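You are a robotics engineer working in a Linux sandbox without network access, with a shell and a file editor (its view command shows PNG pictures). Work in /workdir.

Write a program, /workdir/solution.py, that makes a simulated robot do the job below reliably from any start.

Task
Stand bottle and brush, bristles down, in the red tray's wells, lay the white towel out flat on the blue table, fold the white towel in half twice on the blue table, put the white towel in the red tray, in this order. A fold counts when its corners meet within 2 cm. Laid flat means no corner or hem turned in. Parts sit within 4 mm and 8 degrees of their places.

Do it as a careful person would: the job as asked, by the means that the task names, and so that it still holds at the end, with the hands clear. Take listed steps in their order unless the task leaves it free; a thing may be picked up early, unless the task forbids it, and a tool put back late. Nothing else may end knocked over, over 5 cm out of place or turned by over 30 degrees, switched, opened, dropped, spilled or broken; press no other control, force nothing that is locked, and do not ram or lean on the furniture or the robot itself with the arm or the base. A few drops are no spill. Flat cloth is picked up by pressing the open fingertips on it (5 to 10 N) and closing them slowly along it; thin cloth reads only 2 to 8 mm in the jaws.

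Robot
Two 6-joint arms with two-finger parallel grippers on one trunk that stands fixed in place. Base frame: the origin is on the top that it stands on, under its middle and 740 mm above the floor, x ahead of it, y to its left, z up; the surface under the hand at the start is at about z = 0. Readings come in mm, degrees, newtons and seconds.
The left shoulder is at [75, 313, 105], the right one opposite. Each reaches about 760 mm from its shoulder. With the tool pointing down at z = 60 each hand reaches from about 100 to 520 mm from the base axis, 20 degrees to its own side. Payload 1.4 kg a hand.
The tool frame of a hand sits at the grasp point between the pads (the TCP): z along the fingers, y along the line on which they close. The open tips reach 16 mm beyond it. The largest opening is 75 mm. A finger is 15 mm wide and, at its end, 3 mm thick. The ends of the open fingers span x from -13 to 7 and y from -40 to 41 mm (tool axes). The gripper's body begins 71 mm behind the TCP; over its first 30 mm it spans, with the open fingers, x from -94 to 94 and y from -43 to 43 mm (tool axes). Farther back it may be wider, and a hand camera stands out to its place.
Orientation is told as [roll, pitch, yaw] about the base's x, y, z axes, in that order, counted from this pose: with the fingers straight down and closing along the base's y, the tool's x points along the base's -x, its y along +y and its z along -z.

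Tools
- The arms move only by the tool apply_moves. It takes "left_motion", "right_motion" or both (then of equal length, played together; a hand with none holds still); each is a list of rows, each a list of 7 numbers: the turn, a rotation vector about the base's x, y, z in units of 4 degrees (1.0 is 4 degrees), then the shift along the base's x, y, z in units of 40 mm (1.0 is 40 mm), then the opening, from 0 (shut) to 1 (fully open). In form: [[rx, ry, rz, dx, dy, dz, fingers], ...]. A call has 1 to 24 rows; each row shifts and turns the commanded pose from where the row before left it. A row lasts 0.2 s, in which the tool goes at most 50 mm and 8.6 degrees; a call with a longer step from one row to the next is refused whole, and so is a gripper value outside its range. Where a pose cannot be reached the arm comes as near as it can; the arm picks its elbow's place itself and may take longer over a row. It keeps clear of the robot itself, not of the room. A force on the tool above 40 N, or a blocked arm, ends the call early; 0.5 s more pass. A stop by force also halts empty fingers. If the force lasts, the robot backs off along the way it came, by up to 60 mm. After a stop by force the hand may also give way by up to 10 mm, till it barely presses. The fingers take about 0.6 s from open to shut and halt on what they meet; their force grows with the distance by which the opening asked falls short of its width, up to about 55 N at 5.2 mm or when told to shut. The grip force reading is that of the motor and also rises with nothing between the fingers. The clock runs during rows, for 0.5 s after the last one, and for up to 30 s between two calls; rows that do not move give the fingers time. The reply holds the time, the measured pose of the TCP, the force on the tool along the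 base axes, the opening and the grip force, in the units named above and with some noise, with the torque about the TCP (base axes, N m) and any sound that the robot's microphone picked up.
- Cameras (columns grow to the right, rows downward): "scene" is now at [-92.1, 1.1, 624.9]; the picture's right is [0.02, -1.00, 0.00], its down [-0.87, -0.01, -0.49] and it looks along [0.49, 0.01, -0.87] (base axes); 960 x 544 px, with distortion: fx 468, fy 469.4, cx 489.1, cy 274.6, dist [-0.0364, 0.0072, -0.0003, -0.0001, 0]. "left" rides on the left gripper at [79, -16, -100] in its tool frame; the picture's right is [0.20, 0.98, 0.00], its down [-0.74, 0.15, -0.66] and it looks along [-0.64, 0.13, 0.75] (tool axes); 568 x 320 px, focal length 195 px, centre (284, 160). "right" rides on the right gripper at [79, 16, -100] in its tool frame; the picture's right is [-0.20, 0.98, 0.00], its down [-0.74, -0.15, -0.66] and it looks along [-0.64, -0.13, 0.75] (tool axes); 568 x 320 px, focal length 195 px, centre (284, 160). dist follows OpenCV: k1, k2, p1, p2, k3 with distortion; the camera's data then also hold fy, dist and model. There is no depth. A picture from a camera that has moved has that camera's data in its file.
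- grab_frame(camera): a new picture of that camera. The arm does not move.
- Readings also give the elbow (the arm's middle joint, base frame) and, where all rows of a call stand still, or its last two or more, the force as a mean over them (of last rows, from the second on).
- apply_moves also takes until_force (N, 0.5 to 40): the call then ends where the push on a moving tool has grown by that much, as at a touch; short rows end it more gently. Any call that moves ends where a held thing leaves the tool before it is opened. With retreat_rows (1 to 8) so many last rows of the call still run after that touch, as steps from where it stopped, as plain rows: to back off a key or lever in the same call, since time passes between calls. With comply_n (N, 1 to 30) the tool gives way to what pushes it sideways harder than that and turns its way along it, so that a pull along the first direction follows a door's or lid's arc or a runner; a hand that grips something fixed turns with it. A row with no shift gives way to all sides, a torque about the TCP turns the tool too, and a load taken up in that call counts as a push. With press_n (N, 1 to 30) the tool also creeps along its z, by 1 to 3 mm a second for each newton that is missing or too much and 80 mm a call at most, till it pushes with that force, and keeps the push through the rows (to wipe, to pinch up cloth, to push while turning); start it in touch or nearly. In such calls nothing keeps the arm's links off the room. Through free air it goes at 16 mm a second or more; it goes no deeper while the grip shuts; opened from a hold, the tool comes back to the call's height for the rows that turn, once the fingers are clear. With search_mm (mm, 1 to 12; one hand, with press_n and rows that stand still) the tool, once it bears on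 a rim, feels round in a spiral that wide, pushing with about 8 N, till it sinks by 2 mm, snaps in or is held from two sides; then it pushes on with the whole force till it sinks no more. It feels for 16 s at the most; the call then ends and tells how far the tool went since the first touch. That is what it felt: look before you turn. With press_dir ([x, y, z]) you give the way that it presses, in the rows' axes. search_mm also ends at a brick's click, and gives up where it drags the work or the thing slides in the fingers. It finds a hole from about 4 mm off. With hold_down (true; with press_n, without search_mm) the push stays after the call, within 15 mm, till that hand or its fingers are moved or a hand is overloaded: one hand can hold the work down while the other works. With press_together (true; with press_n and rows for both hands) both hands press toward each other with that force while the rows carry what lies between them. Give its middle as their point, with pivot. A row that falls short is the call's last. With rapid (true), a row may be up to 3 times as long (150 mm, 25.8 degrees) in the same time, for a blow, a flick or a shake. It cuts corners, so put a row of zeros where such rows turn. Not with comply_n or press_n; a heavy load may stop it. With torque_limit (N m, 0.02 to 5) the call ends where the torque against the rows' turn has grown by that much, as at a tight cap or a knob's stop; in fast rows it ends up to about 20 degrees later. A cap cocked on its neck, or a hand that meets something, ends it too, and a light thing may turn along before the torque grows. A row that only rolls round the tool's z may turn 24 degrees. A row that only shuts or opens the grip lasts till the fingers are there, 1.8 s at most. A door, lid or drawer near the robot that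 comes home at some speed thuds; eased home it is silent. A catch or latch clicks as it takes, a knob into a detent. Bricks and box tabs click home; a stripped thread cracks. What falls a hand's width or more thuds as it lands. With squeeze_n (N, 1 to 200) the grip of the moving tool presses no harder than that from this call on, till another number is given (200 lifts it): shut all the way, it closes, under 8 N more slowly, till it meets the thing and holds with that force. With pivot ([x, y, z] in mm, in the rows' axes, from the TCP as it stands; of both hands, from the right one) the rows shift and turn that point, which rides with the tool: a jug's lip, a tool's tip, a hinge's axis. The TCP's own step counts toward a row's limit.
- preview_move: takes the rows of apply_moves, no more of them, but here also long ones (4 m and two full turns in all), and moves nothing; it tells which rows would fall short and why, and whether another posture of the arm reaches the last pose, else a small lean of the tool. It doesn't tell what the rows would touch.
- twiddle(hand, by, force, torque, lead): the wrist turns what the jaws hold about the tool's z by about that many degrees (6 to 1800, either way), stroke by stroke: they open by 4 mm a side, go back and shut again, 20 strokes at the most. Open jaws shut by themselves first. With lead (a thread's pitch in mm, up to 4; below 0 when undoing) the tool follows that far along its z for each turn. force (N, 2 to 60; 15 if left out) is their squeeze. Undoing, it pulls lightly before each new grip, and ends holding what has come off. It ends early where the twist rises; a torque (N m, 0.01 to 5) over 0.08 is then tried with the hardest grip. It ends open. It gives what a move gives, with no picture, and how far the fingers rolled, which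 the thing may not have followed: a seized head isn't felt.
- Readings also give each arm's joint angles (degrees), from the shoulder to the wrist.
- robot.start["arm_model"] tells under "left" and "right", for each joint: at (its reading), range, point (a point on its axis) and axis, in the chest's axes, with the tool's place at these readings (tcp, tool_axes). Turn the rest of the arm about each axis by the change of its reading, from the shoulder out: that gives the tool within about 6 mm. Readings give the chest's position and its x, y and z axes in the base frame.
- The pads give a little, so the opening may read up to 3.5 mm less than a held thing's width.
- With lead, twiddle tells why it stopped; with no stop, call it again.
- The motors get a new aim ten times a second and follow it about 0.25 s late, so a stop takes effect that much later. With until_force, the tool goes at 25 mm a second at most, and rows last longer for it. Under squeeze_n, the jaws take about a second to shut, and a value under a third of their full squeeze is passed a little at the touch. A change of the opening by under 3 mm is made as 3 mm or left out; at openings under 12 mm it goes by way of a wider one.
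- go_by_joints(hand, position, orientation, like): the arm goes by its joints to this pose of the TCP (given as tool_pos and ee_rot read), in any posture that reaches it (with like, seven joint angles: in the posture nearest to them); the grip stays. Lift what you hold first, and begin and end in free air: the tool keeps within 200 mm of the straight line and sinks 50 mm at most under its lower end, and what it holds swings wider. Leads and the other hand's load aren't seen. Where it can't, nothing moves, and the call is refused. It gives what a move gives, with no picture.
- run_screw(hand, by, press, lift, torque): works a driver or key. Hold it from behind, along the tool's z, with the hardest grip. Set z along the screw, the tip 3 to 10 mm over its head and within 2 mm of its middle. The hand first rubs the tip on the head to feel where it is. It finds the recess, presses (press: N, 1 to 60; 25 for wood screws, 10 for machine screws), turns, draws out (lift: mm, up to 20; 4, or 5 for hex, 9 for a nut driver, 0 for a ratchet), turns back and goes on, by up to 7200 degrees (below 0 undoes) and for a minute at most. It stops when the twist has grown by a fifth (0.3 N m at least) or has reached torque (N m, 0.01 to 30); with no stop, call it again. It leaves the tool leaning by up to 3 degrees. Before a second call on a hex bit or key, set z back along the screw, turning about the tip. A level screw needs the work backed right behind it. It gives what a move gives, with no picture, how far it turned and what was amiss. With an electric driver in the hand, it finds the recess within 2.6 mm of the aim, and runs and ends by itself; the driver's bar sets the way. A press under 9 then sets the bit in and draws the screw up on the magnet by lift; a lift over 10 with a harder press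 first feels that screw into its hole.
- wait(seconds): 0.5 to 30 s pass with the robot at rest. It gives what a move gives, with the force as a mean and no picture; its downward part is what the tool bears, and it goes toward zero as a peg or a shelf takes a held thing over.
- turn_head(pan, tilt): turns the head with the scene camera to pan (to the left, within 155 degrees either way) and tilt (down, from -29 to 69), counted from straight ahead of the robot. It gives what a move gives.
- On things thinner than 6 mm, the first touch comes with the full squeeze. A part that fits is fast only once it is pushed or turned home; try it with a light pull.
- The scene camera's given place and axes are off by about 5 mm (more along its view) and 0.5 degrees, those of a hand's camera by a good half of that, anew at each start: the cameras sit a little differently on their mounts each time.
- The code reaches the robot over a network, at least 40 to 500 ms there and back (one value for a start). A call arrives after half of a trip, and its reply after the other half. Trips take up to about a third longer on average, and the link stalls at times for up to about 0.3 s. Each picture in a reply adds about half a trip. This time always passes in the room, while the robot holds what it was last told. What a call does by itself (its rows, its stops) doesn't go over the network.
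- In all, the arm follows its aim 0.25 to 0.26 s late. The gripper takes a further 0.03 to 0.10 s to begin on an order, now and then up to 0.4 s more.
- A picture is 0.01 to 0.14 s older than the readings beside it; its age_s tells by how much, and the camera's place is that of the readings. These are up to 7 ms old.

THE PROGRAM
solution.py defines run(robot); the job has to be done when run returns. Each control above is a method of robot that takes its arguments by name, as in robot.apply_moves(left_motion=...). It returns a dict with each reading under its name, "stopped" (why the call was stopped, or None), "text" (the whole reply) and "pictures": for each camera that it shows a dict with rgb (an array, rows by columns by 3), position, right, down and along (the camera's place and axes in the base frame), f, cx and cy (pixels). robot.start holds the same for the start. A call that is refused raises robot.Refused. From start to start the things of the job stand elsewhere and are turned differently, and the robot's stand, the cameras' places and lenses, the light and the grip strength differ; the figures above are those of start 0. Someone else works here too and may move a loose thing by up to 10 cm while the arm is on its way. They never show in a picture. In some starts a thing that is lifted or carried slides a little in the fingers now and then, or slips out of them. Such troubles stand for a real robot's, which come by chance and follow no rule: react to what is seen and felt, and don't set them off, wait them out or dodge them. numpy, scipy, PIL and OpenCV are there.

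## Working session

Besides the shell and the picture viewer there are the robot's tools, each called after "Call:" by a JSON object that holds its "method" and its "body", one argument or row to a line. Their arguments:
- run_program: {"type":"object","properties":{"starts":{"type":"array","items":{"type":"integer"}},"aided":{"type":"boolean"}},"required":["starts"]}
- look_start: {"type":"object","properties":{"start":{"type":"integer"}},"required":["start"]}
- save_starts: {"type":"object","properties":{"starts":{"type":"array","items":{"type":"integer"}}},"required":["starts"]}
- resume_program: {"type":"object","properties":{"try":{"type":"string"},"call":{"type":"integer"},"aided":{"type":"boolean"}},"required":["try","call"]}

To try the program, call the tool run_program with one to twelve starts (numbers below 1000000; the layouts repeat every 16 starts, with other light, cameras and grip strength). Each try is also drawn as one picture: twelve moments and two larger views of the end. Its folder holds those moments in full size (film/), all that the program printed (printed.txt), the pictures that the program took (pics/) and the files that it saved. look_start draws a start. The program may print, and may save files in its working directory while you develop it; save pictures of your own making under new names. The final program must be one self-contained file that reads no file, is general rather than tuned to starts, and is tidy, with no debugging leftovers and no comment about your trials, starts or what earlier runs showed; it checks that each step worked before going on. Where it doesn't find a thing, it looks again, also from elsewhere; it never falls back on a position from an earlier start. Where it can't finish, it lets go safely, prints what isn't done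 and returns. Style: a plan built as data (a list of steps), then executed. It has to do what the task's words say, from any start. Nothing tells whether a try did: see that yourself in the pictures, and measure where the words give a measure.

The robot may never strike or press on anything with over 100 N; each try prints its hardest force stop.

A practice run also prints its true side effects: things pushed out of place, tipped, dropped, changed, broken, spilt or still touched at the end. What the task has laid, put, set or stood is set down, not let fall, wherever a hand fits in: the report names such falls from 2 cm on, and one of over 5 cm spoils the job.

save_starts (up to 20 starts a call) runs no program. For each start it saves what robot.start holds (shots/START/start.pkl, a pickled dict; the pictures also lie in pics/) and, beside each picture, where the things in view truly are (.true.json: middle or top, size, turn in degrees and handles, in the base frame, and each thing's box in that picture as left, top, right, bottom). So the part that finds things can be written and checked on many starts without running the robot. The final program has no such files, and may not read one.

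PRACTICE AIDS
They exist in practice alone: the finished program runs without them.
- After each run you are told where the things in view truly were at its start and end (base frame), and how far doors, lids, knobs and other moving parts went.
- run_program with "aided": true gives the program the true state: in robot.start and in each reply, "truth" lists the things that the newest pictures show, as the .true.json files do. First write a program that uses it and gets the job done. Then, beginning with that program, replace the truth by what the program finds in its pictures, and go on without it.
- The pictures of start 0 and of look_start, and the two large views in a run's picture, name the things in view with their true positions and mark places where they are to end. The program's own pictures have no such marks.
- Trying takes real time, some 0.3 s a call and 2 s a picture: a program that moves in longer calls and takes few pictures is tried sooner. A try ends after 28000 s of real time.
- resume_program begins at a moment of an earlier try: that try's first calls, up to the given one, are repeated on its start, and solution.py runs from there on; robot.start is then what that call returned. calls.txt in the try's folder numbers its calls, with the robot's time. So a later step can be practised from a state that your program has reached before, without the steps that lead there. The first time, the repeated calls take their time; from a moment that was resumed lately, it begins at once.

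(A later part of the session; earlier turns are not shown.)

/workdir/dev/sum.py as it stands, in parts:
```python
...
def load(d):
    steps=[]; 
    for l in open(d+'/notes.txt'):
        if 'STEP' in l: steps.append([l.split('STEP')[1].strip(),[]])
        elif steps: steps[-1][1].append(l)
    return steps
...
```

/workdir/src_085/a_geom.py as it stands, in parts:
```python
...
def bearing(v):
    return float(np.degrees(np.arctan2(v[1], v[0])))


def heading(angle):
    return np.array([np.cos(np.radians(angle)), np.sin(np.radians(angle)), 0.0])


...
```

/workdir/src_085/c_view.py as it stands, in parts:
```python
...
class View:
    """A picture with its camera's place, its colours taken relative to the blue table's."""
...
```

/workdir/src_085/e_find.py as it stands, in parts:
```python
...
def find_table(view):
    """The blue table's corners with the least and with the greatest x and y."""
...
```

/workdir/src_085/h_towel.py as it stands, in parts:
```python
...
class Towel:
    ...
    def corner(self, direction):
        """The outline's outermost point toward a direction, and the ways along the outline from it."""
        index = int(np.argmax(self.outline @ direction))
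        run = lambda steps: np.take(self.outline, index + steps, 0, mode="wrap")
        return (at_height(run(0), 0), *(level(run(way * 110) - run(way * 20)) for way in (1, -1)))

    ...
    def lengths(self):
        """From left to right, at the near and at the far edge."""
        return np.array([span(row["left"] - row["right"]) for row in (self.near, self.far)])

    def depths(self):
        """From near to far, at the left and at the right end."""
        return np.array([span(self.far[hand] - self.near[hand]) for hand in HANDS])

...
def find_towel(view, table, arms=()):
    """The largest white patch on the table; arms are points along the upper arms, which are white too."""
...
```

```bash
cd /workdir; cat src/a_geom.py; cat runs/085_start227/printed.txt; cat runs/085_start228/printed.txt; ls runs/085_start227/pics | grep png | tr '\n' ' '; echo; ls runs/085_start228/pics | grep png | tr '\n' ' '; cat dev/off.py; cat dev/pres.py
```

```text
from collections import namedtuple
from contextlib import suppress
from itertools import product

import cv2
import numpy as np
from scipy.optimize import least_squares
from scipy.spatial.transform import Rotation

# All lengths are in mm and all angles in degrees, in the robot's base frame.

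HANDS = ("left", "right")
UP = np.array([0.0, 0.0, 1.0])
FINGERS_DOWN = np.diag([-1.0, 1.0, -1.0])
FULL_OPENING, EMPTY = 75.0, 0.35
BETWEEN_TIPS = np.array([-3.0, 0.0, 16.0])
ARM_FOOT = {"left": np.array([60.0, 300.0, 0.0]), "right": np.array([60.0, -300.0, 0.0])}


class Trouble(Exception):
    """A step did not go as it should."""


# ---------------------------------------------------------------- geometry

def at_height(p, z):
    return np.array([p[0], p[1], z], float)


def span(v):
    """Level length of a vector."""
    return float(np.hypot(v[0], v[1]))


def level(v):
    """Level unit vector along v."""
    return at_height(v, 0) / max(span(v), 1e-9)


def left_of(v):
    return np.array([-v[1], v[0], 0.0])


def bearing(v):
    return float(np.degrees(np.arctan2(v[1], v[0])))


def heading(angle):
    return np.array([np.cos(np.radians(angle)), np.sin(np.radians(angle)), 0.0])


def wrapped(angle, period=360.0):
    return (angle + period / 2) % period - period / 2


def turn(vector):
    return Rotation.from_rotvec(vector, degrees=True).as_matrix()


def turn_between(start, end):
    return Rotation.from_matrix(end @ start.T).as_rotvec(degrees=True)


def facing(yaw):
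    """Fingers straight down, the hand's camera looking along the bearing yaw."""
    return turn(UP * yaw) @ FINGERS_DOWN


def yaw_of(rotation):
    return bearing(rotation[:, 1]) - 90


def pointing(rotation, direction, angle):
    """The same tool, leaned so that its fingers point toward a level direction."""
    return turn(-left_of(level(direction)) * angle) @ rotation


def aligning(start, end):
    """The smallest rotation that takes one unit vector to another."""
    axis = np.cross(start, end)
    return turn(axis / max(np.linalg.norm(axis), 1e-9) * np.degrees(np.arccos(np.clip(start @ end, -1, 1))))


def joint_angles(hand, position, rotation):
    """The six joint angles for a tool pose, or None where the arm is too short."""
    upper, fore = 264.0, 252.3
    tool_x, tool_z = rotation[:, 0], rotation[:, 2]
    knuckle = position - 44.7 * tool_x - 166.0 * tool_z - ARM_FOOT[hand]
    out = level(knuckle)
    pitch = np.arctan2(tool_z @ out, tool_z[2]) % (2 * np.pi)
    wrist = span(knuckle) - 20.0 - 74.1 * np.sin(pitch), knuckle[2] - 105.0 - 74.1 * np.cos(pitch)
    stretch = np.hypot(*wrist)
    if not 60.0 < stretch < 498.0:
        return None
    shoulder = np.arctan2(*wrist) - np.arccos((stretch**2 + upper**2 - fore**2) / (2 * stretch * upper))
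    elbow = np.arccos((stretch**2 - upper**2 - fore**2) / (2 * upper * fore)) + np.radians(13.77)
    hinge = np.sin(pitch) * UP - np.cos(pitch) * out
    roll = np.arctan2(np.cross(hinge, tool_x) @ tool_z, -hinge @ tool_x)
    swing = np.arccos(np.clip(-tool_z @ left_of(out), -1, 1))
    return np.degrees([-np.arctan2(out[1], out[0]), shoulder, elbow, pitch - shoulder - elbow, swing, roll])


def reaches(hand, position, rotation):
    angles = joint_angles(hand, position, rotation)
    return angles is not None and bool(np.all(angles > [-140, -80, 5, -82, 10, -114])
                                       and np.all(angles < [165, 110, 168, 82, 170, 114]))


def leaned(hand, position, rotation, direction=None):
    """The rotation with the least lean (away from the arm's foot, unless told) that reaches, or None."""
    direction = position - ARM_FOOT[hand] if direction is None else direction
    options = (pointing(rotation, direction, angle) for angle in range(80))
    return next((option for option in options if reaches(hand, position, option)), None)


def sag(rotation):
    """How much lower than it reads a hand hangs that has to lean this far to reach out."""
    return 0.44 * np.degrees(np.arccos(np.clip(-rotation[2, 2], -1, 1)))


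def within_reach(hand, position, rotation):
    """A rotation near the wanted one with which the hand gets to a position."""
    outward = position - ARM_FOOT[hand]
    easing = turn_between(rotation, pointing(facing(bearing(outward)), outward, 25))
    for share in np.linspace(0, 1, 11):
        found = leaned(hand, position, turn(share * easing) @ rotation)
        if found is not None:
            return found
    raise Trouble(f"the {hand} hand cannot reach {np.round(position)}")


lay the towel out flat: the towel's second corner could not be taken
lay the towel out flat: a hand was stopped while it carried the towel
lay the towel out flat: the towel is out of reach
lay the towel out flat: the towel is out of reach
lay the towel out flat: the towel is out of reach
lay the towel out flat: the towel is out of reach
lay the towel out flat: the towel is out of reach
lay the towel out flat: the towel is out of reach
lay the towel out flat: the towel is out of reach
lay the towel out flat: the towel is out of reach
Not done: lay the towel out flat; fold the towel in half; draw the folded towel in line with the tray; fold the towel in half again; put the towel in the tray
lay the towel out flat: the towel is out of reach
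lay the towel out flat: the towel is out of reach
lay the towel out flat: the towel is out of reach
lay the towel out flat: the towel is out of reach
lay the towel out flat: the towel is out of reach
lay the towel out flat: the towel is out of reach
lay the towel out flat: the towel is out of reach
lay the towel out flat: the towel is out of reach
lay the towel out flat: the towel is out of reach
lay the towel out flat: the towel is out of reach
Not done: lay the towel out flat; fold the towel in half; draw the folded towel in line with the tray; fold the towel in half again; put the towel in the tray
000_left.png 000_right.png 000_scene.png 004_scene.png 007_left.png 014_left.png 018_left.png 025_left.png 030_left.png 037_left.png 043_left.png 054_scene.png 055_scene.png 058_left.png 065_left.png 071_left.png 076_left.png 083_left.png 089_left.png 093_left.png 109_scene.png 110_scene.png 115_scene.png 116_right.png 134_scene.png 140_left.png 164_scene.png 165_scene.png 169_scene.png 170_left.png 184_right.png 198_left.png 199_right.png 205_left.png 206_right.png 212_left.png 213_right.png 214_left.png 227_scene.png 228_scene.png 229_scene.png 233_scene.png 234_right.png 246_scene.png 247_scene.png 248_scene.png 249_scene.png 250_scene.png 259_scene.png 260_scene.png 265_scene.png 266_right.png 279_scene.png 283_left.png 313_scene.png 314_scene.png 319_scene.png 320_right.png 332_scene.png 336_left.png 359_scene.png 360_scene.png 361_scene.png 362_scene.png 363_scene.png 364_scene.png 365_scene.png 366_scene.png 367_scene.png 368_scene.png 369_scene.png 370_scene.png 371_scene.png 372_scene.png 373_scene.png 374_scene.png 375_scene.png 376_scene.png 377_scene.png 
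000_left.png 000_right.png 000_scene.png 004_scene.png 007_left.png 010_left.png 015_left.png 023_left.png 026_left.png 040_scene.png 041_scene.png 045_left.png 052_left.png 058_left.png 063_left.png 070_left.png 077_left.png 089_scene.png 090_scene.png 095_scene.png 096_right.png 113_scene.png 115_scene.png 120_left.png 144_scene.png 145_scene.png 151_scene.png 152_left.png 167_right.png 188_scene.png 189_scene.png 190_scene.png 191_scene.png 192_scene.png 193_scene.png 194_scene.png 195_scene.png 196_scene.png 197_scene.png 198_scene.png 199_scene.png 200_scene.png 201_scene.png 202_scene.png 203_scene.png 204_scene.png 205_scene.png 206_scene.png 207_scene.png 208_scene.png 209_scene.png 210_scene.png import sys,pickle,json,glob,os
NOTE=print
for f in sorted(os.path.basename(x)[:-3] for x in glob.glob('/workdir/src/[a-y]_*.py')):
    if os.path.exists(f'/workdir/src/{f}.py'): exec(open(f'/workdir/src/{f}.py').read())
np.set_printoptions(suppress=True, precision=1, linewidth=200)
def logged(run):
    d=glob.glob(f'/workdir/runs/{run:03d}_*')[0] if isinstance(run,int) else run
    out={}
    for tag,c,p,n,t in pickle.load(open(d+'/log.pkl','rb')):
        p=dict(p); p['rgb']=cv2.imread(f'{d}/{tag}_{c}.png')[:,:,::-1].copy(); out[f'{tag}_{c}']=(p,n,t)
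    return out
def shot(s):
    d=pickle.load(open(f'/workdir/shots/{s}/start.pkl','rb'))
    return d,json.load(open(f'/workdir/shots/{s}/pics/000_scene.true.json'))['things']
def save(ims,cols,path='/tmp/a.png'):
    ims=[np.clip(i if i.ndim==3 else np.dstack([i]*3),0,255).astype(np.uint8) for i in ims]
    H=max(i.shape[0] for i in ims); W=max(i.shape[1] for i in ims)
    S=np.zeros((H*((len(ims)+cols-1)//cols),W*cols,3),np.uint8)
    for k,i in enumerate(ims): S[k//cols*H:k//cols*H+i.shape[0],k%cols*W:k%cols*W+i.shape[1]]=i
    cv2.imwrite(path,S[:,:,::-1])
def overlay(view,items,box=None,k=2):
    im=cv2.resize(view.rgb,None,fx=k,fy=k,interpolation=cv2.INTER_CUBIC).copy()
    for shape,p,R in items:
        for q in (view.project(shape.edges(view,p,R)[0])+.5)*k-.5:
            if abs(q).max()<1e4: im[int(np.clip(round(q[1]),0,im.shape[0]-1)),int(np.clip(round(q[0]),0,im.shape[1]-1))]=(255,255,0)
    return im if box is None else im[box[1]*k:box[3]*k,box[0]*k:box[2]*k]
def tru(t,n):
    x=[q for q in t if n in q['name']]
    return x[-1] if x else None
def hand(n,h='left'):
    return np.array(n[h+'_tool_pos'],float),Rotation.from_euler('xyz',n[h+'_ee_rot'],degrees=True).as_matrix()@FINGERS_DOWN

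_cinit=Cell.__init__
def _cinit2(self,robot):
    pics=robot.start.setdefault('pictures',{})
    for h in HANDS:
        if h not in pics: pics[h]=robot.grab_frame(camera=h)['pictures'][h]
    _cinit(self,robot)
Cell.__init__=_cinit2
```

View /workdir/runs/085_start227/film.png

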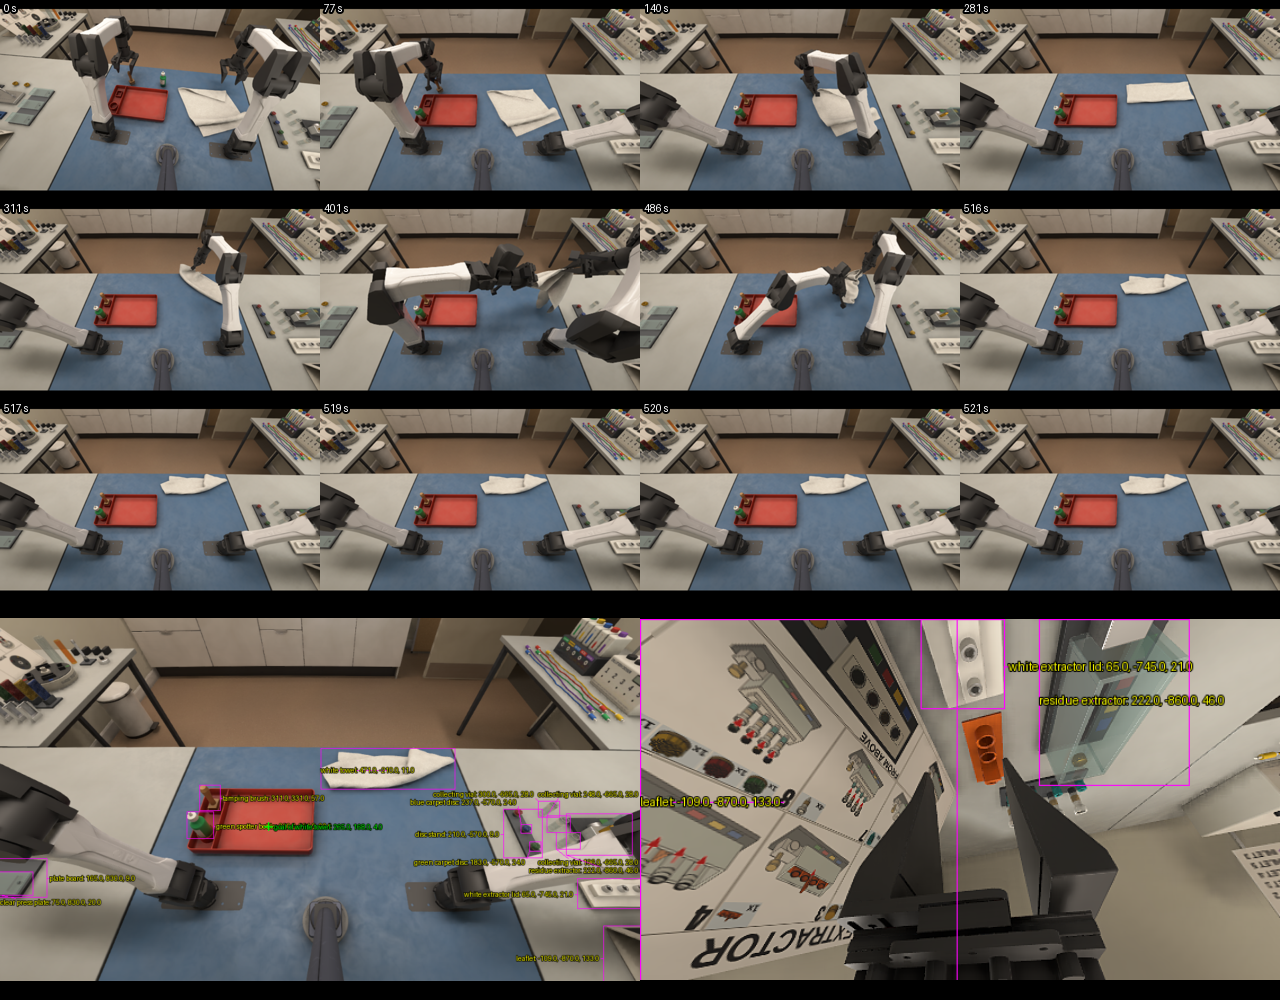

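View /workdir/runs/085_start228/film.png

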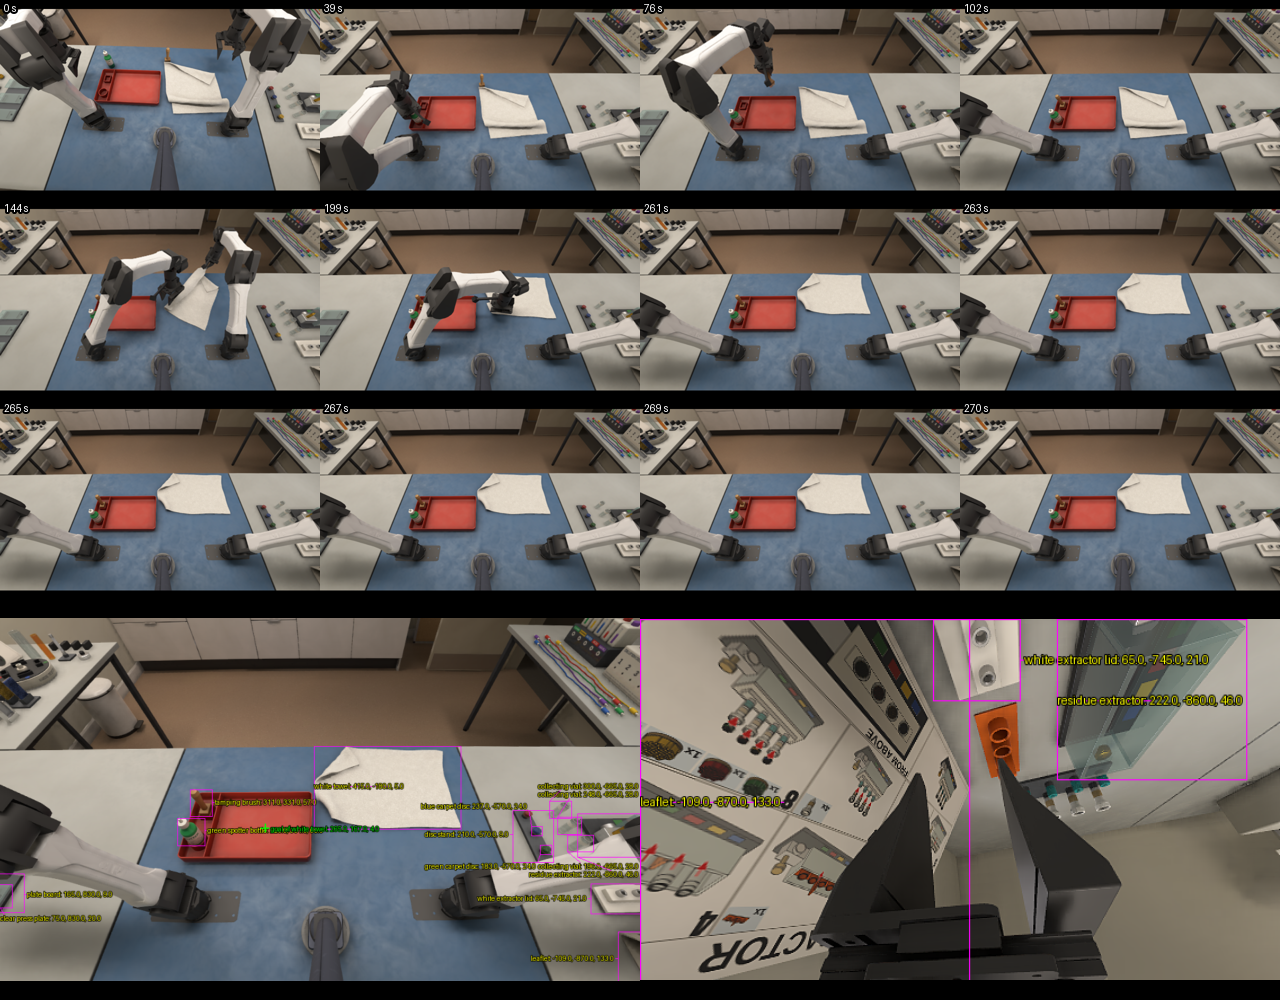

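```bash
cd /workdir; cat > /tmp/m.py <<'E'
import cv2,sys,numpy as np
d=sys.argv[1]; ims=[]
for n in sys.argv[2:]:
    i=cv2.imread(f'{d}/pics/{n}.png')
    if 'scene' in n: i=i[150:420,400:800]
    i=cv2.resize(i,(533,360)); cv2.putText(i,n,(5,20),0,.7,(0,255,255),2); ims.append(i)
while len(ims)%3: ims.append(ims[0]*0)
cv2.imwrite('/tmp/a.png',np.vstack([np.hstack(ims[k:k+3]) for k in range(0,len(ims),3)]))
E
python3 /tmp/m.py runs/085_start227 164_scene 212_left 213_right 214_left 227_scene 246_scene 259_scene 279_scene 313_scene; cp /tmp/a.png /tmp/b.png; python3 /tmp/m.py runs/085_start228 089_scene 113_scene 115_scene 120_left 144_scene 152_left 167_right 188_scene; sed -n 140,190p runs/085_start228/calls.txt | cut -c1-200
```

```text
140 220.7 s apply_moves
141 221.6 s apply_moves
142 222.5 s apply_moves
143 224.2 s apply_moves
144 226.4 s apply_moves
145 229.1 s apply_moves
146 230.5 s apply_moves
147 231.4 s apply_moves
148 232.3 s apply_moves
149 233.2 s apply_moves
150 237.6 s apply_moves
151 243.3 s apply_moves
152 247.3 s apply_moves
153 248.8 s apply_moves
154 251.0 s apply_moves
155 256.6 s apply_moves
156 259.2 s apply_moves
157 259.4 s grab_frame
158 259.9 s grab_frame
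159 260.4 s grab_frame
160 260.9 s grab_frame
161 261.4 s grab_frame
162 261.9 s grab_frame
163 262.4 s grab_frame
164 262.8 s grab_frame
165 263.3 s grab_frame
166 263.8 s grab_frame
167 264.3 s grab_frame
168 264.8 s grab_frame
169 265.4 s grab_frame
170 265.8 s grab_frame
171 266.3 s grab_frame
172 266.8 s grab_frame
173 267.3 s grab_frame
174 267.8 s grab_frame
175 268.3 s grab_frame
176 268.8 s grab_frame
177 269.2 s grab_frame
178 269.7 s grab_frame
179 270.1 s grab_frame
```

View /tmp/b.png

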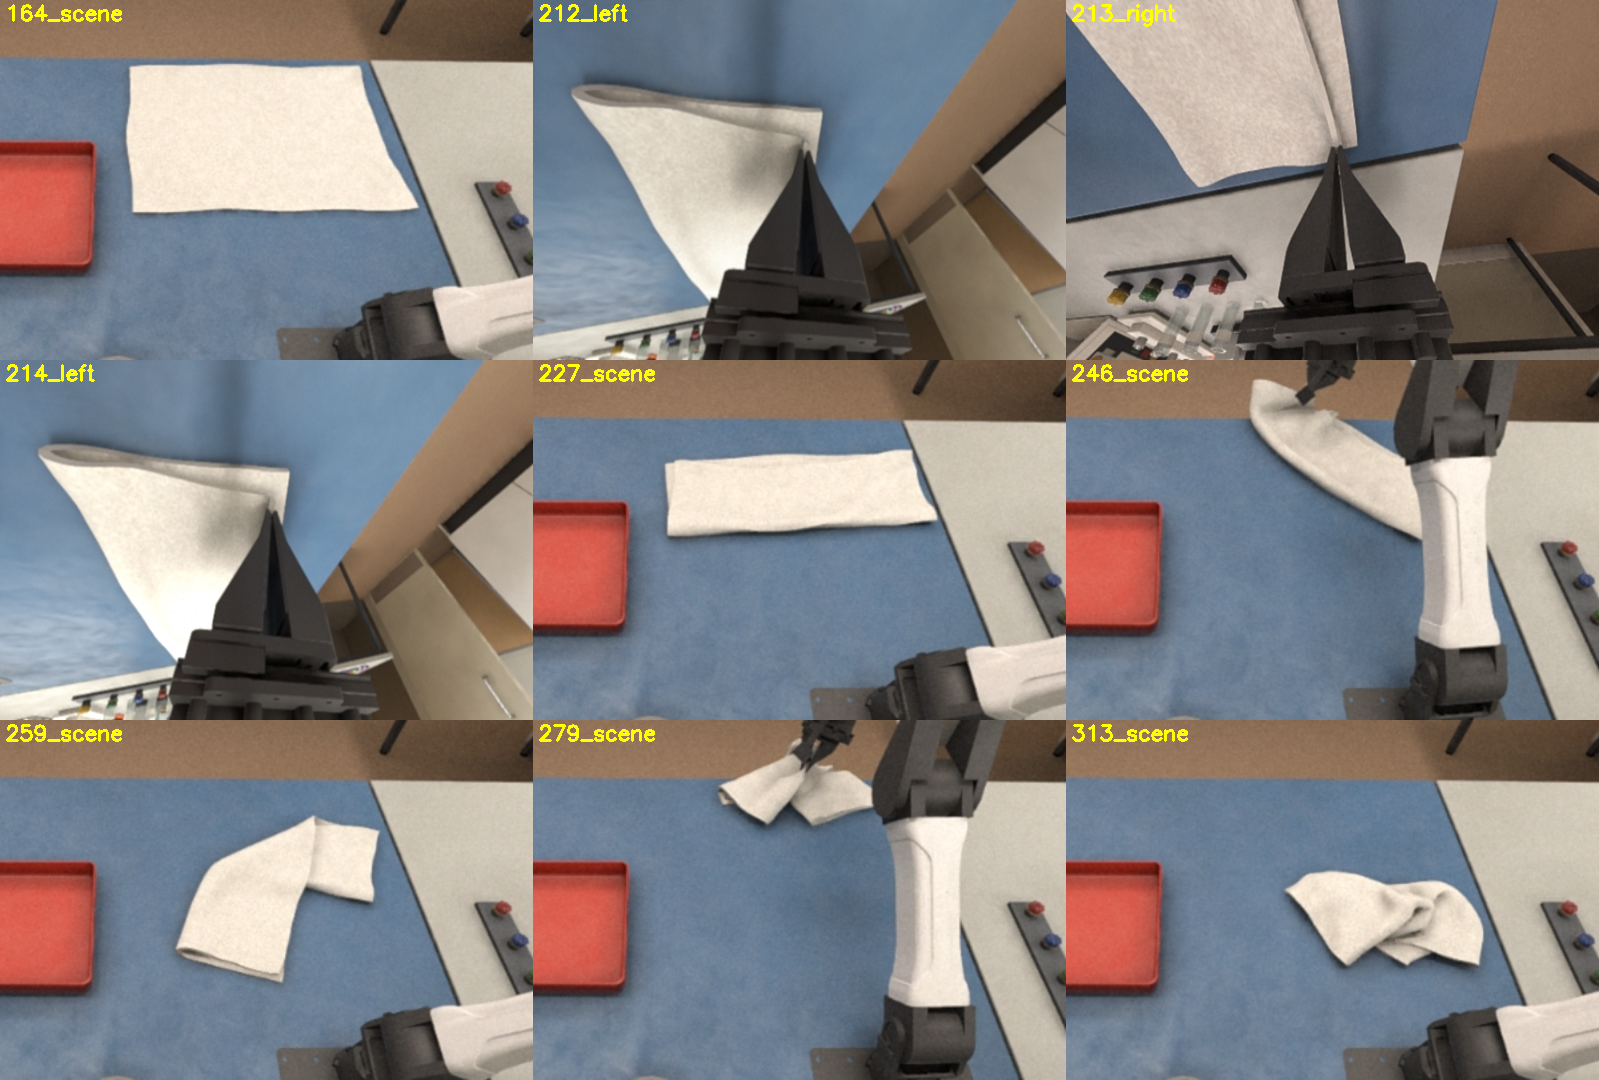

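View /tmp/a.png

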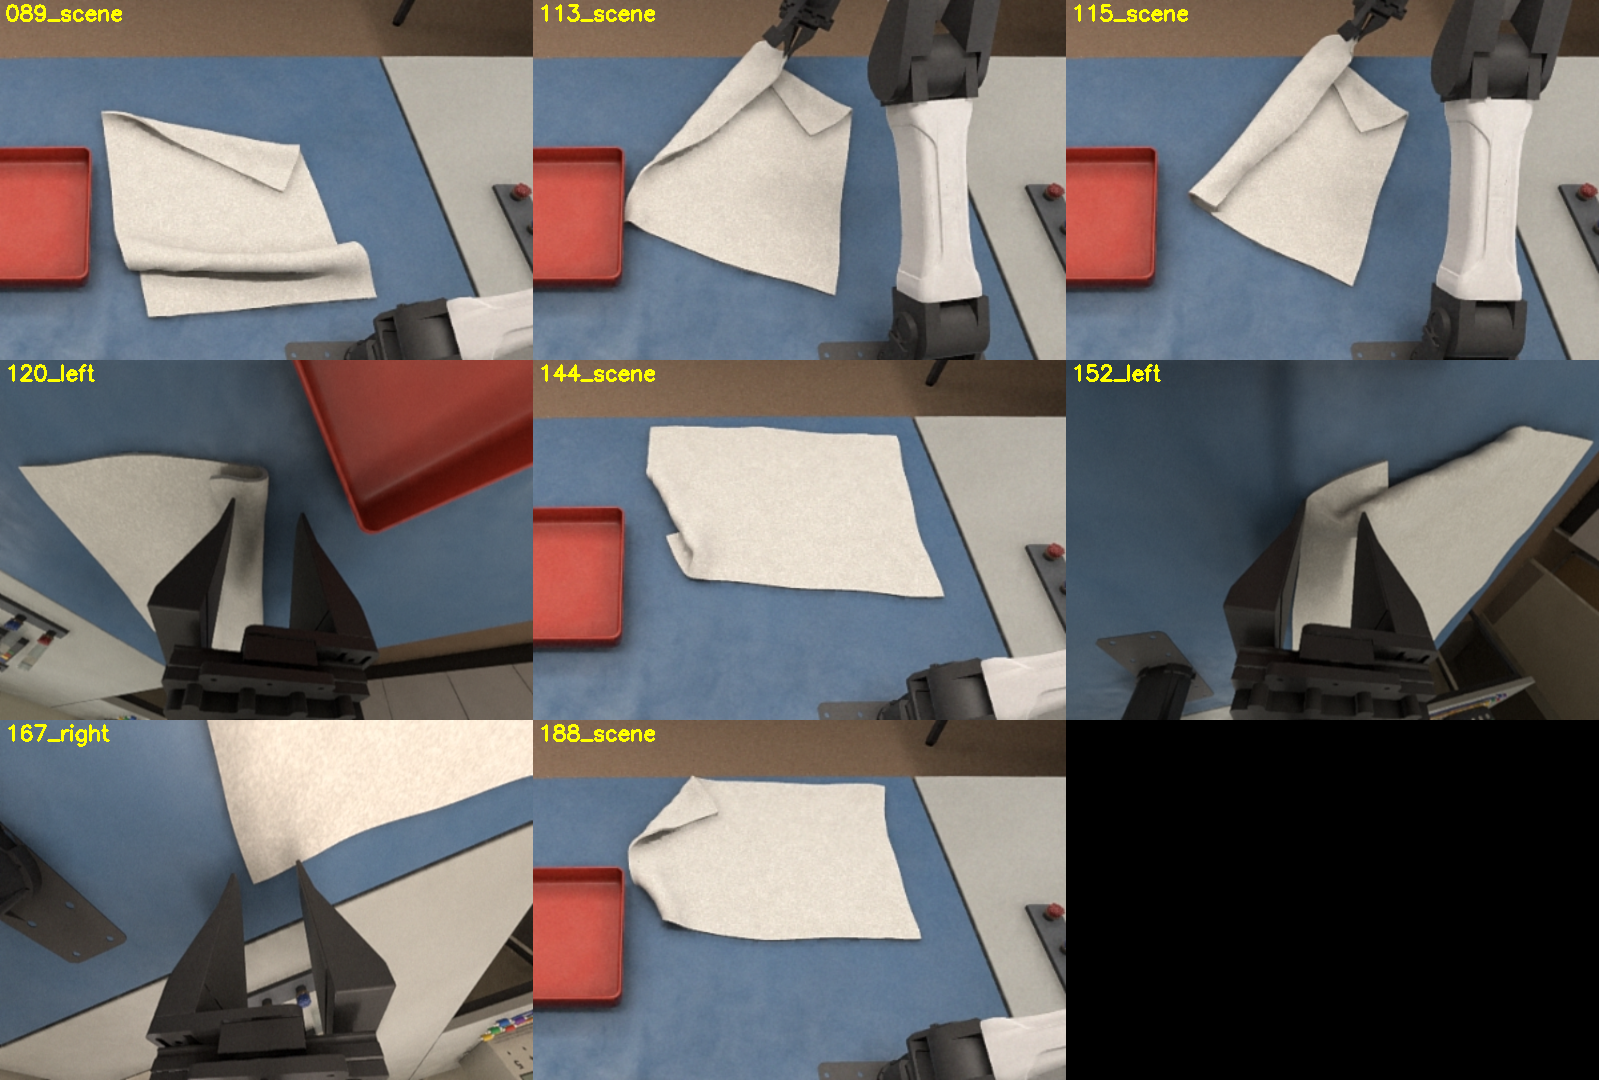

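```bash
cd /workdir; cat src/c_view.py; cat > /tmp/t.py <<'E'
exec(open('/workdir/dev/off.py').read())
NOTE=lambda *a:None
def pic(d,n):
    p=json.load(open(f'{d}/pics/{n}.json')); p['rgb']=cv2.imread(f'{d}/pics/{n}.png')[:,:,::-1].copy(); return p
for d,ns in (('runs/085_start227',['164_scene','227_scene','259_scene','313_scene','359_scene']),('runs/085_start228',['144_scene','188_scene'])):
    table=find_table(View(pic(d,'004_scene')))
    for n in ns:
        t=find_towel(View(pic(d,n)),table)
        print(d,n,round(t.area/420/295,2),t.lengths(),t.depths(),bearing(t.ahead),t.near,t.far, t.corner(heading(45)))
E
python3 /tmp/t.py; cat runs/085_start227/pics/227_scene.json | head -50
```

```text
# ---------------------------------------------------------------- pictures

class View:
    """A picture with its camera's place, its colours taken relative to the blue table's."""

    def __init__(self, picture, shift=0.0):
        self.rgb = cv2.GaussianBlur(np.asarray(picture["rgb"], np.float32), (0, 0), 0.6)
        self.origin = np.array(picture["position"], float) + shift
        self.axes = np.array([picture["right"], picture["down"], picture["along"]], float)
        self.focal = np.array([picture["f"], picture.get("fy", picture["f"])], float)
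        self.centre = np.array([picture["cx"], picture["cy"]], float) - 0.5
        self.distortion = np.array(picture.get("dist", np.zeros(5)), float)

        logs = np.log(self.rgb + 4)
        smooth = cv2.blur(logs, (7, 7)).reshape(-1, 3)
        smooth = smooth[(smooth[:, 1] > 3.6) & (smooth[:, 2] - smooth[:, 1] > -0.1)]
        blueness = smooth[:, 2] - smooth[:, 0]
        table = smooth[blueness > max(np.percentile(blueness, 95) - 0.15, 0.1)] if len(smooth) else smooth
        logs -= np.median(table, 0) if len(table) > 500 else np.float32([4.62, 4.79, 4.92])
        self.red, self.light, self.blue = logs[..., 0] - logs[..., 1], logs[..., 1], logs[..., 2] - logs[..., 1]
        self.colour = np.dstack([self.red, self.blue, 0.4 * self.light])

    def mask(self, kind):
        red, blue, light = self.red, self.blue, self.light
        if kind == "table":
            found = (abs(red - blue) < 0.2) & (abs(red + blue) < 0.25) & (light > -0.9)
        elif kind == "white":
            found = (red - blue > 0.18) & (red - blue < 0.62) & (red > 0) & (red < 0.33) & (light > -0.35)
        elif kind == "red":
            found = (red > 0.6) & (red + blue > 0.25)
        elif kind == "green":
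            found = (red < -0.15) & (blue < -0.3)
        else:
            found = (red > 0.25) & (blue < -0.35) & (red + blue < 0.25)
        return found.astype(np.float32)

    def project(self, points):
        local = (np.asarray(points, float) - self.origin) @ self.axes.T
        depth = np.maximum(local[..., 2], 1.0)
        x, y = local[..., 0] / depth, local[..., 1] / depth
        k1, k2, p1, p2, k3 = self.distortion
        r2 = np.minimum(x * x + y * y, 3.0)
        gain = 1 + r2 * (k1 + r2 * (k2 + r2 * k3))
        bent = [x * gain + 2 * p1 * x * y + p2 * (r2 + 2 * x * x), y * gain + 2 * p2 * x * y + p1 * (r2 + 2 * y * y)]
        return np.stack(bent, -1) * self.focal + self.centre

    def on_plane(self, pixels, z):
        flat = (np.asarray(pixels, float) - self.centre) / self.focal
        straight = cv2.undistortPoints(flat.reshape(-1, 1, 2), np.eye(3), self.distortion).reshape(flat.shape)
        rays = straight @ self.axes[:2] + self.axes[2]
        return self.origin + rays * (z - self.origin[2]) / np.minimum(rays[..., 2:], -1e-3)

    def shows(self, pixels, margin):
        return np.all((pixels > margin) & (pixels < np.array(self.rgb.shape[1::-1]) - margin), -1)


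def sample(image, pixels):
    """Interpolated values of an image at a two-dimensional array of pixels; zero outside it."""
    pixels = np.clip(pixels, -1e4, 1e4).astype(np.float32)
    return cv2.remap(image, pixels[..., 0], pixels[..., 1], cv2.INTER_LINEAR)


def grid(low, high, step, z):
    """Points of a level grid, x along the rows and y along the columns."""
    x, y = np.meshgrid(np.arange(low[0], high[0], step), np.arange(low[1], high[1], step))
    return np.dstack([x, y, np.full(x.shape, float(z))])


runs/085_start227 164_scene 1.04 [428.5 427.7] [303.6 302.9] 0.3563370108604431 {'left': array([271.4, -22. ,   0. ]), 'right': array([ 277. , -450.5,    0. ])} {'left': array([575. , -21.3,   0. ]), 'right': array([ 579.9, -449. ,    0. ])} (array([575. , -21.3,   0. ]), array([ 0., -1.,  0.]), array([-1.,  0.,  0.]))
runs/085_start227 227_scene 0.53 [432.7 438.3] [148.5 154.1] 2.7936673164367676 {'left': array([338., -26.,   0.]), 'right': array([ 365. , -457.9,    0. ])} {'left': array([486.5, -27.6,   0. ]), 'right': array([ 519. , -464.7,    0. ])} (array([486.5, -27.6,   0. ]), array([ 0., -1.,  0.]), array([-1., -0.,  0.]))
runs/085_start227 259_scene 0.43 [355.  361.9] [149.  110.4] 38.19153594970703 {'left': array([ 192. , -222.4,    0. ]), 'right': array([ 464.5, -450. ,    0. ])} {'left': array([251.8, -86. ,   0. ]), 'right': array([ 503. , -346.6,    0. ])} (array([ 401.7, -160.7,    0. ]), array([ 0.5, -0.9,  0. ]), array([-0.9,  0.4,  0. ]))
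runs/085_start227 313_scene 0.28 [194.  268.2] [143.9 133.5] -0.6739120483398438 {'left': array([ 221.1, -226.9,    0. ]), 'right': array([ 217. , -420.9,    0. ])} {'left': array([ 349.2, -161.4,    0. ]), 'right': array([ 350.3, -429.7,    0. ])} (array([ 349.2, -161.4,    0. ]), array([ 0.2, -1. ,  0. ]), array([-0.9, -0.4,  0. ]))
runs/085_start227 359_scene 0.45 [463.1 413.6] [162.1  18.9] 4.571768283843994 {'left': array([412. , -14.2,   0. ]), 'right': array([ 527.6, -462.6,    0. ])} {'left': array([571.1, -45.1,   0. ]), 'right': array([ 546., -458.,    0.])} (array([571.1, -45.1,   0. ]), array([-0.2, -1. ,  0. ]), array([-0.7,  0.7,  0. ]))
runs/085_start228 144_scene 0.91 [350.6 410.4] [283.5 295.1] -3.2155227661132812 {'left': array([274.8, -44.2,   0. ]), 'right': array([ 239.5, -393. ,    0. ])} {'left': array([554.7,   1. ,   0. ]), 'right': array([ 534.1, -408.9,    0. ])} (array([554.7,   1. ,   0. ]), array([-0., -1.,  0.]), array([-1.,  0.,  0.]))
runs/085_start228 188_scene 0.89 [353.1 326.6] [287.1 296.1] -2.8304672241210938 {'left': array([296.1, -17. ,   0. ]), 'right': array([ 265. , -368.7,    0. ])} {'left': array([578.6, -67.8,   0. ]), 'right': array([ 560. , -393.9,    0. ])} (array([578.6, -67.8,   0. ]), array([-0.1, -1. ,  0. ]), array([-0.8,  0.6,  0. ]))
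{"position": [-85.9, -0.1, 631.7], "right": [-0.0016, -1.0, 0.0], "down": [-0.8189, 0.0013, -0.574], "along": [0.574, -0.0009, -0.8189], "f": 365.1, "cx": 489.1, "cy": 274.6, "fy": 366.2, "dist": [-0.0364, 0.0072, -0.0003, -0.0001, 0], "model": "radial", "age_s": 0.072}
```

```bash
cd /workdir; for r in 070 071 072 073 074 075 076 077 078 079 080 081 082 083 084; do for d in runs/${r}_*; do [ -f $d/notes.txt ] && grep -A1 "CHECK fold the towel in half$" $d/notes.txt | grep size | sed "s|^|$d |"; done; done | head -120; cat dev/flatev.py
```

```text
exec(open('/workdir/dev/off.py').read())
import re,ast
NOTE=lambda *a:None
def blunt(t):
    out=[]
    for way in (1,-1):
        for side in (1,-1):
            d=way*t.ahead+side*t.left; i=int(np.argmax(t.outline@d)); run=lambda s:np.take(t.outline,i+s,0,mode='wrap')[...,:2]
            (a,b),(c,e)=((run(w*50),run(w*130)) for w in (1,-1))
            s=np.linalg.lstsq(np.c_[a-b,e-c],c-a,rcond=None)[0][0]
            out.append((a+s*(a-b)-run(0))@level(d)[:2])
    return np.array(out)
for d in sorted(glob.glob('/workdir/runs/0[4-7]*_start*')):
    try: N=open(d+'/notes.txt').read().split('\n'); L=logged(d)
    except Exception: continue
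    table=None
    for i,l in enumerate(N):
        if ' flat [' in l and ' look ' in N[i-1] and '[[' in N[i-1]:
            tag=N[i-1].split()[2]; p,n,t=L[tag+'_scene']; v=View(p)
            if table is None:
                k=[k for k in L if 'scene' in k][0]; table=find_table(View(L[k][0]))
            if table is None: continue
            arms=[q for h in HANDS for q in np.linspace(ARM_FOOT[h]+105*UP,n[h+'_elbow'],20)]
            T=find_towel(v,table,arms)
            if T is None: continue
            c=np.array(ast.literal_eval(re.search(r'(\[\[.*\]\])',N[i-1]).group(1)),float); top=N[i-1].split('top')[1].split()
            sides=[round(np.hypot(*(c[k]-c[(k+1)%4])[:2])) for k in range(4)]
            if T.area/420/295>.93: print(d[-12:],tag,'flat' if T.is_flat() else '----',round(T.area/420/295,3),'ptp',round(np.ptp(T.lengths())),round(np.ptp(T.depths())),'blunt',np.round(blunt(T)).astype(int),'| z',c[:,2].astype(int),'top',top[0],top[2],sides)
```

```bash
cd /workdir; for d in runs/0[4-8]*_start*; do m=$(grep -h "lay the towel out flat:" $d/printed.txt | sort | uniq -c | sed 's/lay the towel out flat://' | tr -s ' ' | tr '\n' ';'); [ -n "$m" ] && echo "$d $m $(grep -c 'Not done' $d/printed.txt)"; done; ls -d runs/0[4-8]*_start* | wc -l; for d in runs/0[5-8]*_start*; do [ -f $d/notes.txt ] && echo -n "$(grep -c 'STEP flatten' $d/notes.txt) "; done
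```

```text
runs/047_start107  19 an arm was stopped on its way; 1 the towel's second corner could not be taken; 1
runs/047_start109  17 the towel is not to be seen; 2 the towel's second corner could not be taken; 1
runs/047_start96  19 the towel is not to be seen; 2 the towel's second corner could not be taken; 1
runs/071_start143  1 the towel is not in the fingers; 0
runs/073_start152  1 the towel is not in the fingers; 15 the towel is not to be seen; 2 the towel's second corner could not be taken; 1
runs/083_start200  10 the fingers have taken too little of the towel; 1
runs/085_start227  1 a hand was stopped while it carried the towel; 8 the towel is out of reach; 1 the towel's second corner could not be taken; 1
runs/085_start228  10 the towel is out of reach; 1
206
1 1 2 0 1 0 0 0 0 0 0 0 0 0 0 0 0 0 0 0 0 0 0 0 0 0 0 0 0 0 0 0 1 1 2 3 1 2 2 1 5 1 1 1 12 1 5 2 1 1 1 2 2 1 1 1 0 0 0 0 0 2 2 1 1 4 1 2 2 1 1 1 2 2 0 2 3 2 1 1 1 2 1 3 2 0 0 0 0 2 1 1 1 5 1 1 2 1 3 1 12 0 0 
```

```bash
cd /workdir; grep -h -A3 "CHECK fold the towel in half" runs/0[5-8]*/notes.txt | grep size | sed 's/.*size//' | awk '{print}' | sort | uniq | head -150 | column -c 200; cat dev/mk2.sh dev/final.sh; cat dev/dbg2.py
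```

```text
#!/bin/bash
# debug build without extra pictures
cd /workdir; cat src/[a-z]_*.py | sed -E "/#D\$/{s/; cell\.look\('[a-z]+'\)//g; /^ *cell\.look\('[a-z]+'\)  #D/d; /with suppress\(Trouble\): NOTE/d}" > solution.py; cat dev/dbg2.py dev/$1.py >> solution.py; python3 -c "import ast;ast.parse(open('solution.py').read())"; grep -n "look('" solution.py; date
#!/bin/bash
cd /workdir; python3 - <<'P'
import glob,re
s='\n\n\n'.join(open(f).read().strip('\n') for f in sorted(glob.glob('src/[a-z]_*.py')))
s='\n'.join(l for l in s.split('\n') if not l.endswith('#D')).rstrip('\n')+'\n'
s=re.sub(r'\n{4,}','\n\n\n',s)
open('solution.py','w').write(s)
P
python3 -m pyflakes solution.py; python3 -c "import ast;ast.parse(open('solution.py').read())"; grep -n "NOTE\|SHOW\|_WATCH\|VAR\b\|look('" solution.py; wc solution.py; awk 'length>125' solution.py; date

# ---- development hooks
import pickle as _pk, builtins as _bi
np.set_printoptions(suppress=True, precision=1, linewidth=200)
_LOG=[]; _F=[None]; _RIG=[None]
def NOTE(*a):
    if _F[0] is None: _F[0]=open('notes.txt','w')
    _bi.print(f"{_RIG[0].now['clock']:6.1f}",*a,file=_F[0],flush=True)
def SHOW(tag,hs=HANDS):
    n=_RIG[0].now
    NOTE(tag,*[f"{h[0].upper()} {n[h+'_tool_pos']} {n[h+'_ee_rot']} F{n[h+'_contact_force']} o{n[h+'_opening']} g{n[h+'_finger_force']}" for h in hs],(n['stopped'] or '')[:60],*[v for k,v in n.items() if 'reach' in k])
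def _look(self,camera):
    r=self.robot.grab_frame(camera=camera); p=r['pictures'][camera]
    t=r.get('truth'); t=t if isinstance(t,list) or t is None else t['things']
    tag=f'{len(_LOG):03d}'
    cv2.imwrite(f'{tag}_{camera}.png',p['rgb'][:,:,::-1])
    q={k:v for k,v in p.items() if k!='rgb'}
    if camera in HANDS: q['position']=np.array(q['position'])+self.rig.rotation(camera) @ self.camera_offsets[camera]
    _LOG.append((tag,camera,q,{k:v for k,v in self.rig.now.items() if k not in('pictures','text')},t))
    _pk.dump(_LOG,open('log.pkl','wb'))
    self.truth=t; o=''
    for x in t or []:
        if 'towel' in x['name'] and _WATCH[0]=='towel': o+=f" {np.array(x['own_corners']).astype(int).tolist()} top {x['top_z']} open {x['lies_open']}"
        elif _WATCH[0] in x['name']: o+=f" {x['centre']} yaw {x.get('yaw')} tilt {x.get('tilt')}"
    NOTE('look',tag,camera,o)
    return View(dict(q,rgb=p['rgb']))
_WATCH=['bottle']
Cell.look=_look
_init=Rig.__init__
VAR=[0]
def _init2(self,robot): _init(self,robot); _RIG[0]=self; VAR[0]=int(np.asarray(robot.start['pictures']['scene']['rgb'],np.int64).sum()%997 if 'scene' in robot.start.get('pictures',{}) else 0)
Rig.__init__=_init2
_play=Rig.play
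def _play2(self,steps,**k):
    ok=_play(self,steps,**k)
    if not ok: SHOW('CUT',list(steps))
    return ok
Rig.play=_play2
def _truth_line(r):
    t=r.get('truth'); t=t if isinstance(t,list) or t is None else t['things']; o=''
    for x in t or []:
        if 'towel' in x['name'] and _WATCH[0]=='towel': o+=f" {np.array(x['own_corners']).astype(int).tolist()} top {x['top_z']}"
        elif _WATCH[0] in x['name']: o+=f" {x['centre']} yaw {x.get('yaw')} tilt {x.get('tilt')}"
        if x['name']=='red tray' and 'centre' in x: o+=f" tray {x['centre'][:2]}"
    return o
_T=[None]
def _play3(self,steps,**k):
    ok=_play2(self,steps,**k); n=self.now
    if _T[0] is None: _T[0]=open('trace.txt','w')
    _bi.print(f"{n['clock']:6.1f}",*[f"{h[0].upper()} {n[h+'_tool_pos']} {n[h+'_ee_rot']} o{n[h+'_opening']}" for h in steps],'rows',len(next(iter(steps.values()))),k or '',_truth_line(n),file=_T[0],flush=True)
    return ok
Rig.play=_play3bash: column: command not found
```

```bash
cd /workdir; python3 - <<'E'
import glob,re,numpy as np
np.set_printoptions(suppress=True,precision=1,linewidth=200)
for key in ('CHECK fold the towel in half','CHECK fold the towel in half again'):
    R=[]
    for f in sorted(glob.glob('runs/0[4-8]*/notes.txt')):
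        N=open(f).read().split('\n')
        for i,l in enumerate(N):
            if l.endswith(key):
                for m in N[i+1:i+4]:
                    if ' size ' in m:
                        R.append((f[5:17],[float(x) for x in re.findall(r'[\d.]+',m.split('size')[1])])); break
    A=np.array([r[1] for r in R]); print(key,len(A))
    ok=(A[:,2:].max(1)<200)&((A[:,:2].max(1)<300)|(key[-1]=='f'))
    print(np.percentile(A[ok],[0,2,10,50,90,98,100],axis=0)); print([r for r,o in zip(R,ok) if not o])
E
grep -n "STEP flatten\|flat \[\|look .*scene\|hand sees" runs/073_start152/notes.txt | cut -c1-220 | head -40; grep -n "STEP flatten\|flat \[" runs/071_start143/notes.txt | cut -c1-220 | head -40
```

```text
CHECK fold the towel in half 68
[[412.8 402.5 126.5 137.5]
 [414.5 408.8 128.2 139.2]
 [418.6 413.4 135.  141.9]
 [424.5 422.8 145.2 146.6]
 [429.7 431.5 152.3 149.5]
 [431.7 435.1 154.1 153.5]
 [432.2 436.9 173.9 169.6]]
[('071_start146', [414.4, 412.0, 295.7, 294.6]), ('071_start146', [415.5, 414.2, 291.9, 297.5]), ('079_start175', [414.3, 423.5, 296.4, 301.7]), ('080_start181', [419.0, 417.4, 297.1, 292.0]), ('080_start181', [416.5, 418.2, 294.2, 286.1]), ('080_start190', [411.8, 415.8, 293.4, 295.7]), ('083_start197', [418.5, 416.7, 295.9, 290.0])]
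CHECK fold the towel in half again 61
[[179.4 201.6 139.5 128.6]
 [191.5 203.5 141.  133. ]
 [204.4 206.5 144.4 135.5]
 [212.8 213.4 152.9 140.4]
 [218.  218.9 161.8 145.1]
 [222.4 221.7 164.9 156.2]
 [223.1 222.7 166.5 159.2]]
[('079_start164', [202.4, 202.6, 201.1, 168.4])]
2:   4.8 look 000 scene  [464.0, 70.0, 62.0] yaw -161.0 tilt 0
17:  57.2 look 005 scene  [220.0, 231.0, 66.0] yaw -121.0 tilt 0
20:  57.2 look 006 scene  [482.0, 248.0, 53.0] yaw 1.0 tilt 0
38: 109.3 look 012 scene  [310.0, 231.0, 57.0] yaw -88.0 tilt 0
40: 109.3 STEP flatten_towel
41: 109.3 look 013 scene  [[329, -391, 9], [418, -111, 18], [119, -232, 3], [197, -511, 3]] top 42.0 open 0.66
42: 119.0 look 014 scene  [[329, -391, 9], [418, -111, 18], [119, -232, 3], [197, -511, 3]] top 42.0 open 0.66
45: 119.0 hand sees right [ 437.7 -121.7    0. ] [-6.1  6.9  0. ] -8 0.99
48: 145.9 look 016 scene  [[463, -350, 9], [579, -395, 66], [238, -182, 19], [221, -387, 3]] top 66.0 open 0.57
50: 156.5 hand sees left [ 276.  -159.1    0. ] [-6.9  4.2  0. ] -2 0.98
55: 201.5 look 018 scene  [[224, -511, 3], [519, -544, 3], [551, -130, 3], [293, -111, 3]] top 30.0 open 0.94
56: 201.5 flat [410.5 420.3] [262.2 302.4] False 0.951
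57: 201.5 STEP flatten_towel
58: 201.5 look 019 scene  [[224, -511, 3], [519, -544, 3], [551, -130, 3], [293, -111, 3]] top 30.0 open 0.94
59: 216.3 look 020 scene  [[224, -511, 3], [519, -544, 3], [551, -130, 3], [293, -111, 3]] top 30.0 open 0.94
65: 240.8 look 021 scene  [[197, -535, 3], [495, -547, 3], [493, -126, 3], [197, -134, 3]] top 7.0 open 1.0
66: 240.8 flat [403.8 424.8] [302.  303.7] False 1.011
67: 240.8 STEP flatten_towel
68: 240.8 look 022 scene  [[197, -535, 3], [495, -547, 3], [493, -126, 3], [197, -134, 3]] top 7.0 open 1.0
69: 252.7 look 023 scene  [[197, -535, 3], [495, -547, 3], [493, -126, 3], [197, -134, 3]] top 7.0 open 1.0
72: 252.7 hand sees left [ 202.  -140.1    0. ] [-4.9  2.2  0. ] -2 0.99
76: 275.1 hand sees right [ 203.  -543.8    0. ] [-4.   0.4  0. ] -6 0.89
81: 325.6 look 026 scene  [[364, -553, 3], [343, -522, 3], [395, -104, 3], [438, -320, 4]] top 58.0 open 0.41
82: 325.6 flat [423.6 429.1] [ 39.9 139.1] False 0.396
83: 325.6 STEP flatten_towel
84: 325.6 look 027 scene  [[364, -553, 3], [343, -522, 3], [395, -104, 3], [438, -320, 4]] top 58.0 open 0.41
85: 336.3 look 028 scene  [[364, -553, 3], [343, -522, 3], [395, -104, 3], [438, -320, 4]] top 58.0 open 0.41
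88: 336.3 hand sees right [ 403. -110.    0.] [-4.2 10.9  0. ] -10 0.97
91: 358.9 look 030 scene  [[303, -430, 3], [316, -397, 3], [692, -283, -25], [552, -376, 4]] top 56.0 open 0.36
94: 375.4 hand sees left [ 457. -258.    0.] [0. 0. 0.] 0 0.0
95: 388.4 look 032 scene  [[303, -429, 3], [316, -396, 3], [693, -284, -25], [552, -377, 4]] top 56.0 open 0.36
98: 405.5 hand sees left [ 453.5 -259.9    0. ] [0. 0. 0.] 0 0.0
99: 418.5 look 034 scene  [[303, -429, 3], [316, -396, 3], [693, -283, -25], [552, -377, 4]] top 55.0 open 0.36
102: 434.6 hand sees left [ 448. -261.    0.] [0. 0. 0.] -10 1.0
106: 465.4 look 036 scene  [[303, -429, 3], [316, -396, 3], [692, -283, -27], [552, -377, 4]] top 54.0 open 0.37
109: 481.8 hand sees left [ 452.3 -258.9    0. ] [0. 0. 0.] 0 0.0
110: 495.0 look 038 scene  [[303, -429, 3], [316, -396, 3], [691, -282, -28], [552, -377, 4]] top 52.0 open 0.37
113: 511.4 hand sees left [ 454.8 -257.1    0. ] [0. 0. 0.] -4 1.0
119: 543.9 look 040 scene  [[303, -429, 3], [316, -396, 3], [589, -256, -111], [556, -378, 3]] top 48.0 open 0.37
120: 543.9 flat [106.4 154.9] [322.9 299.5] False 0.32
47: 101.5 STEP flatten_towel
58: 136.0 flat [286.2 288.2] [328.2 239.7] False 0.66
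59: 136.0 STEP flatten_towel
75: 211.5 flat [410.3 410.1] [294.9 271.3] False 0.96
76: 211.5 STEP flatten_towel
85: 245.1 flat [415.7 411. ] [293.  293.8] True 0.98
```

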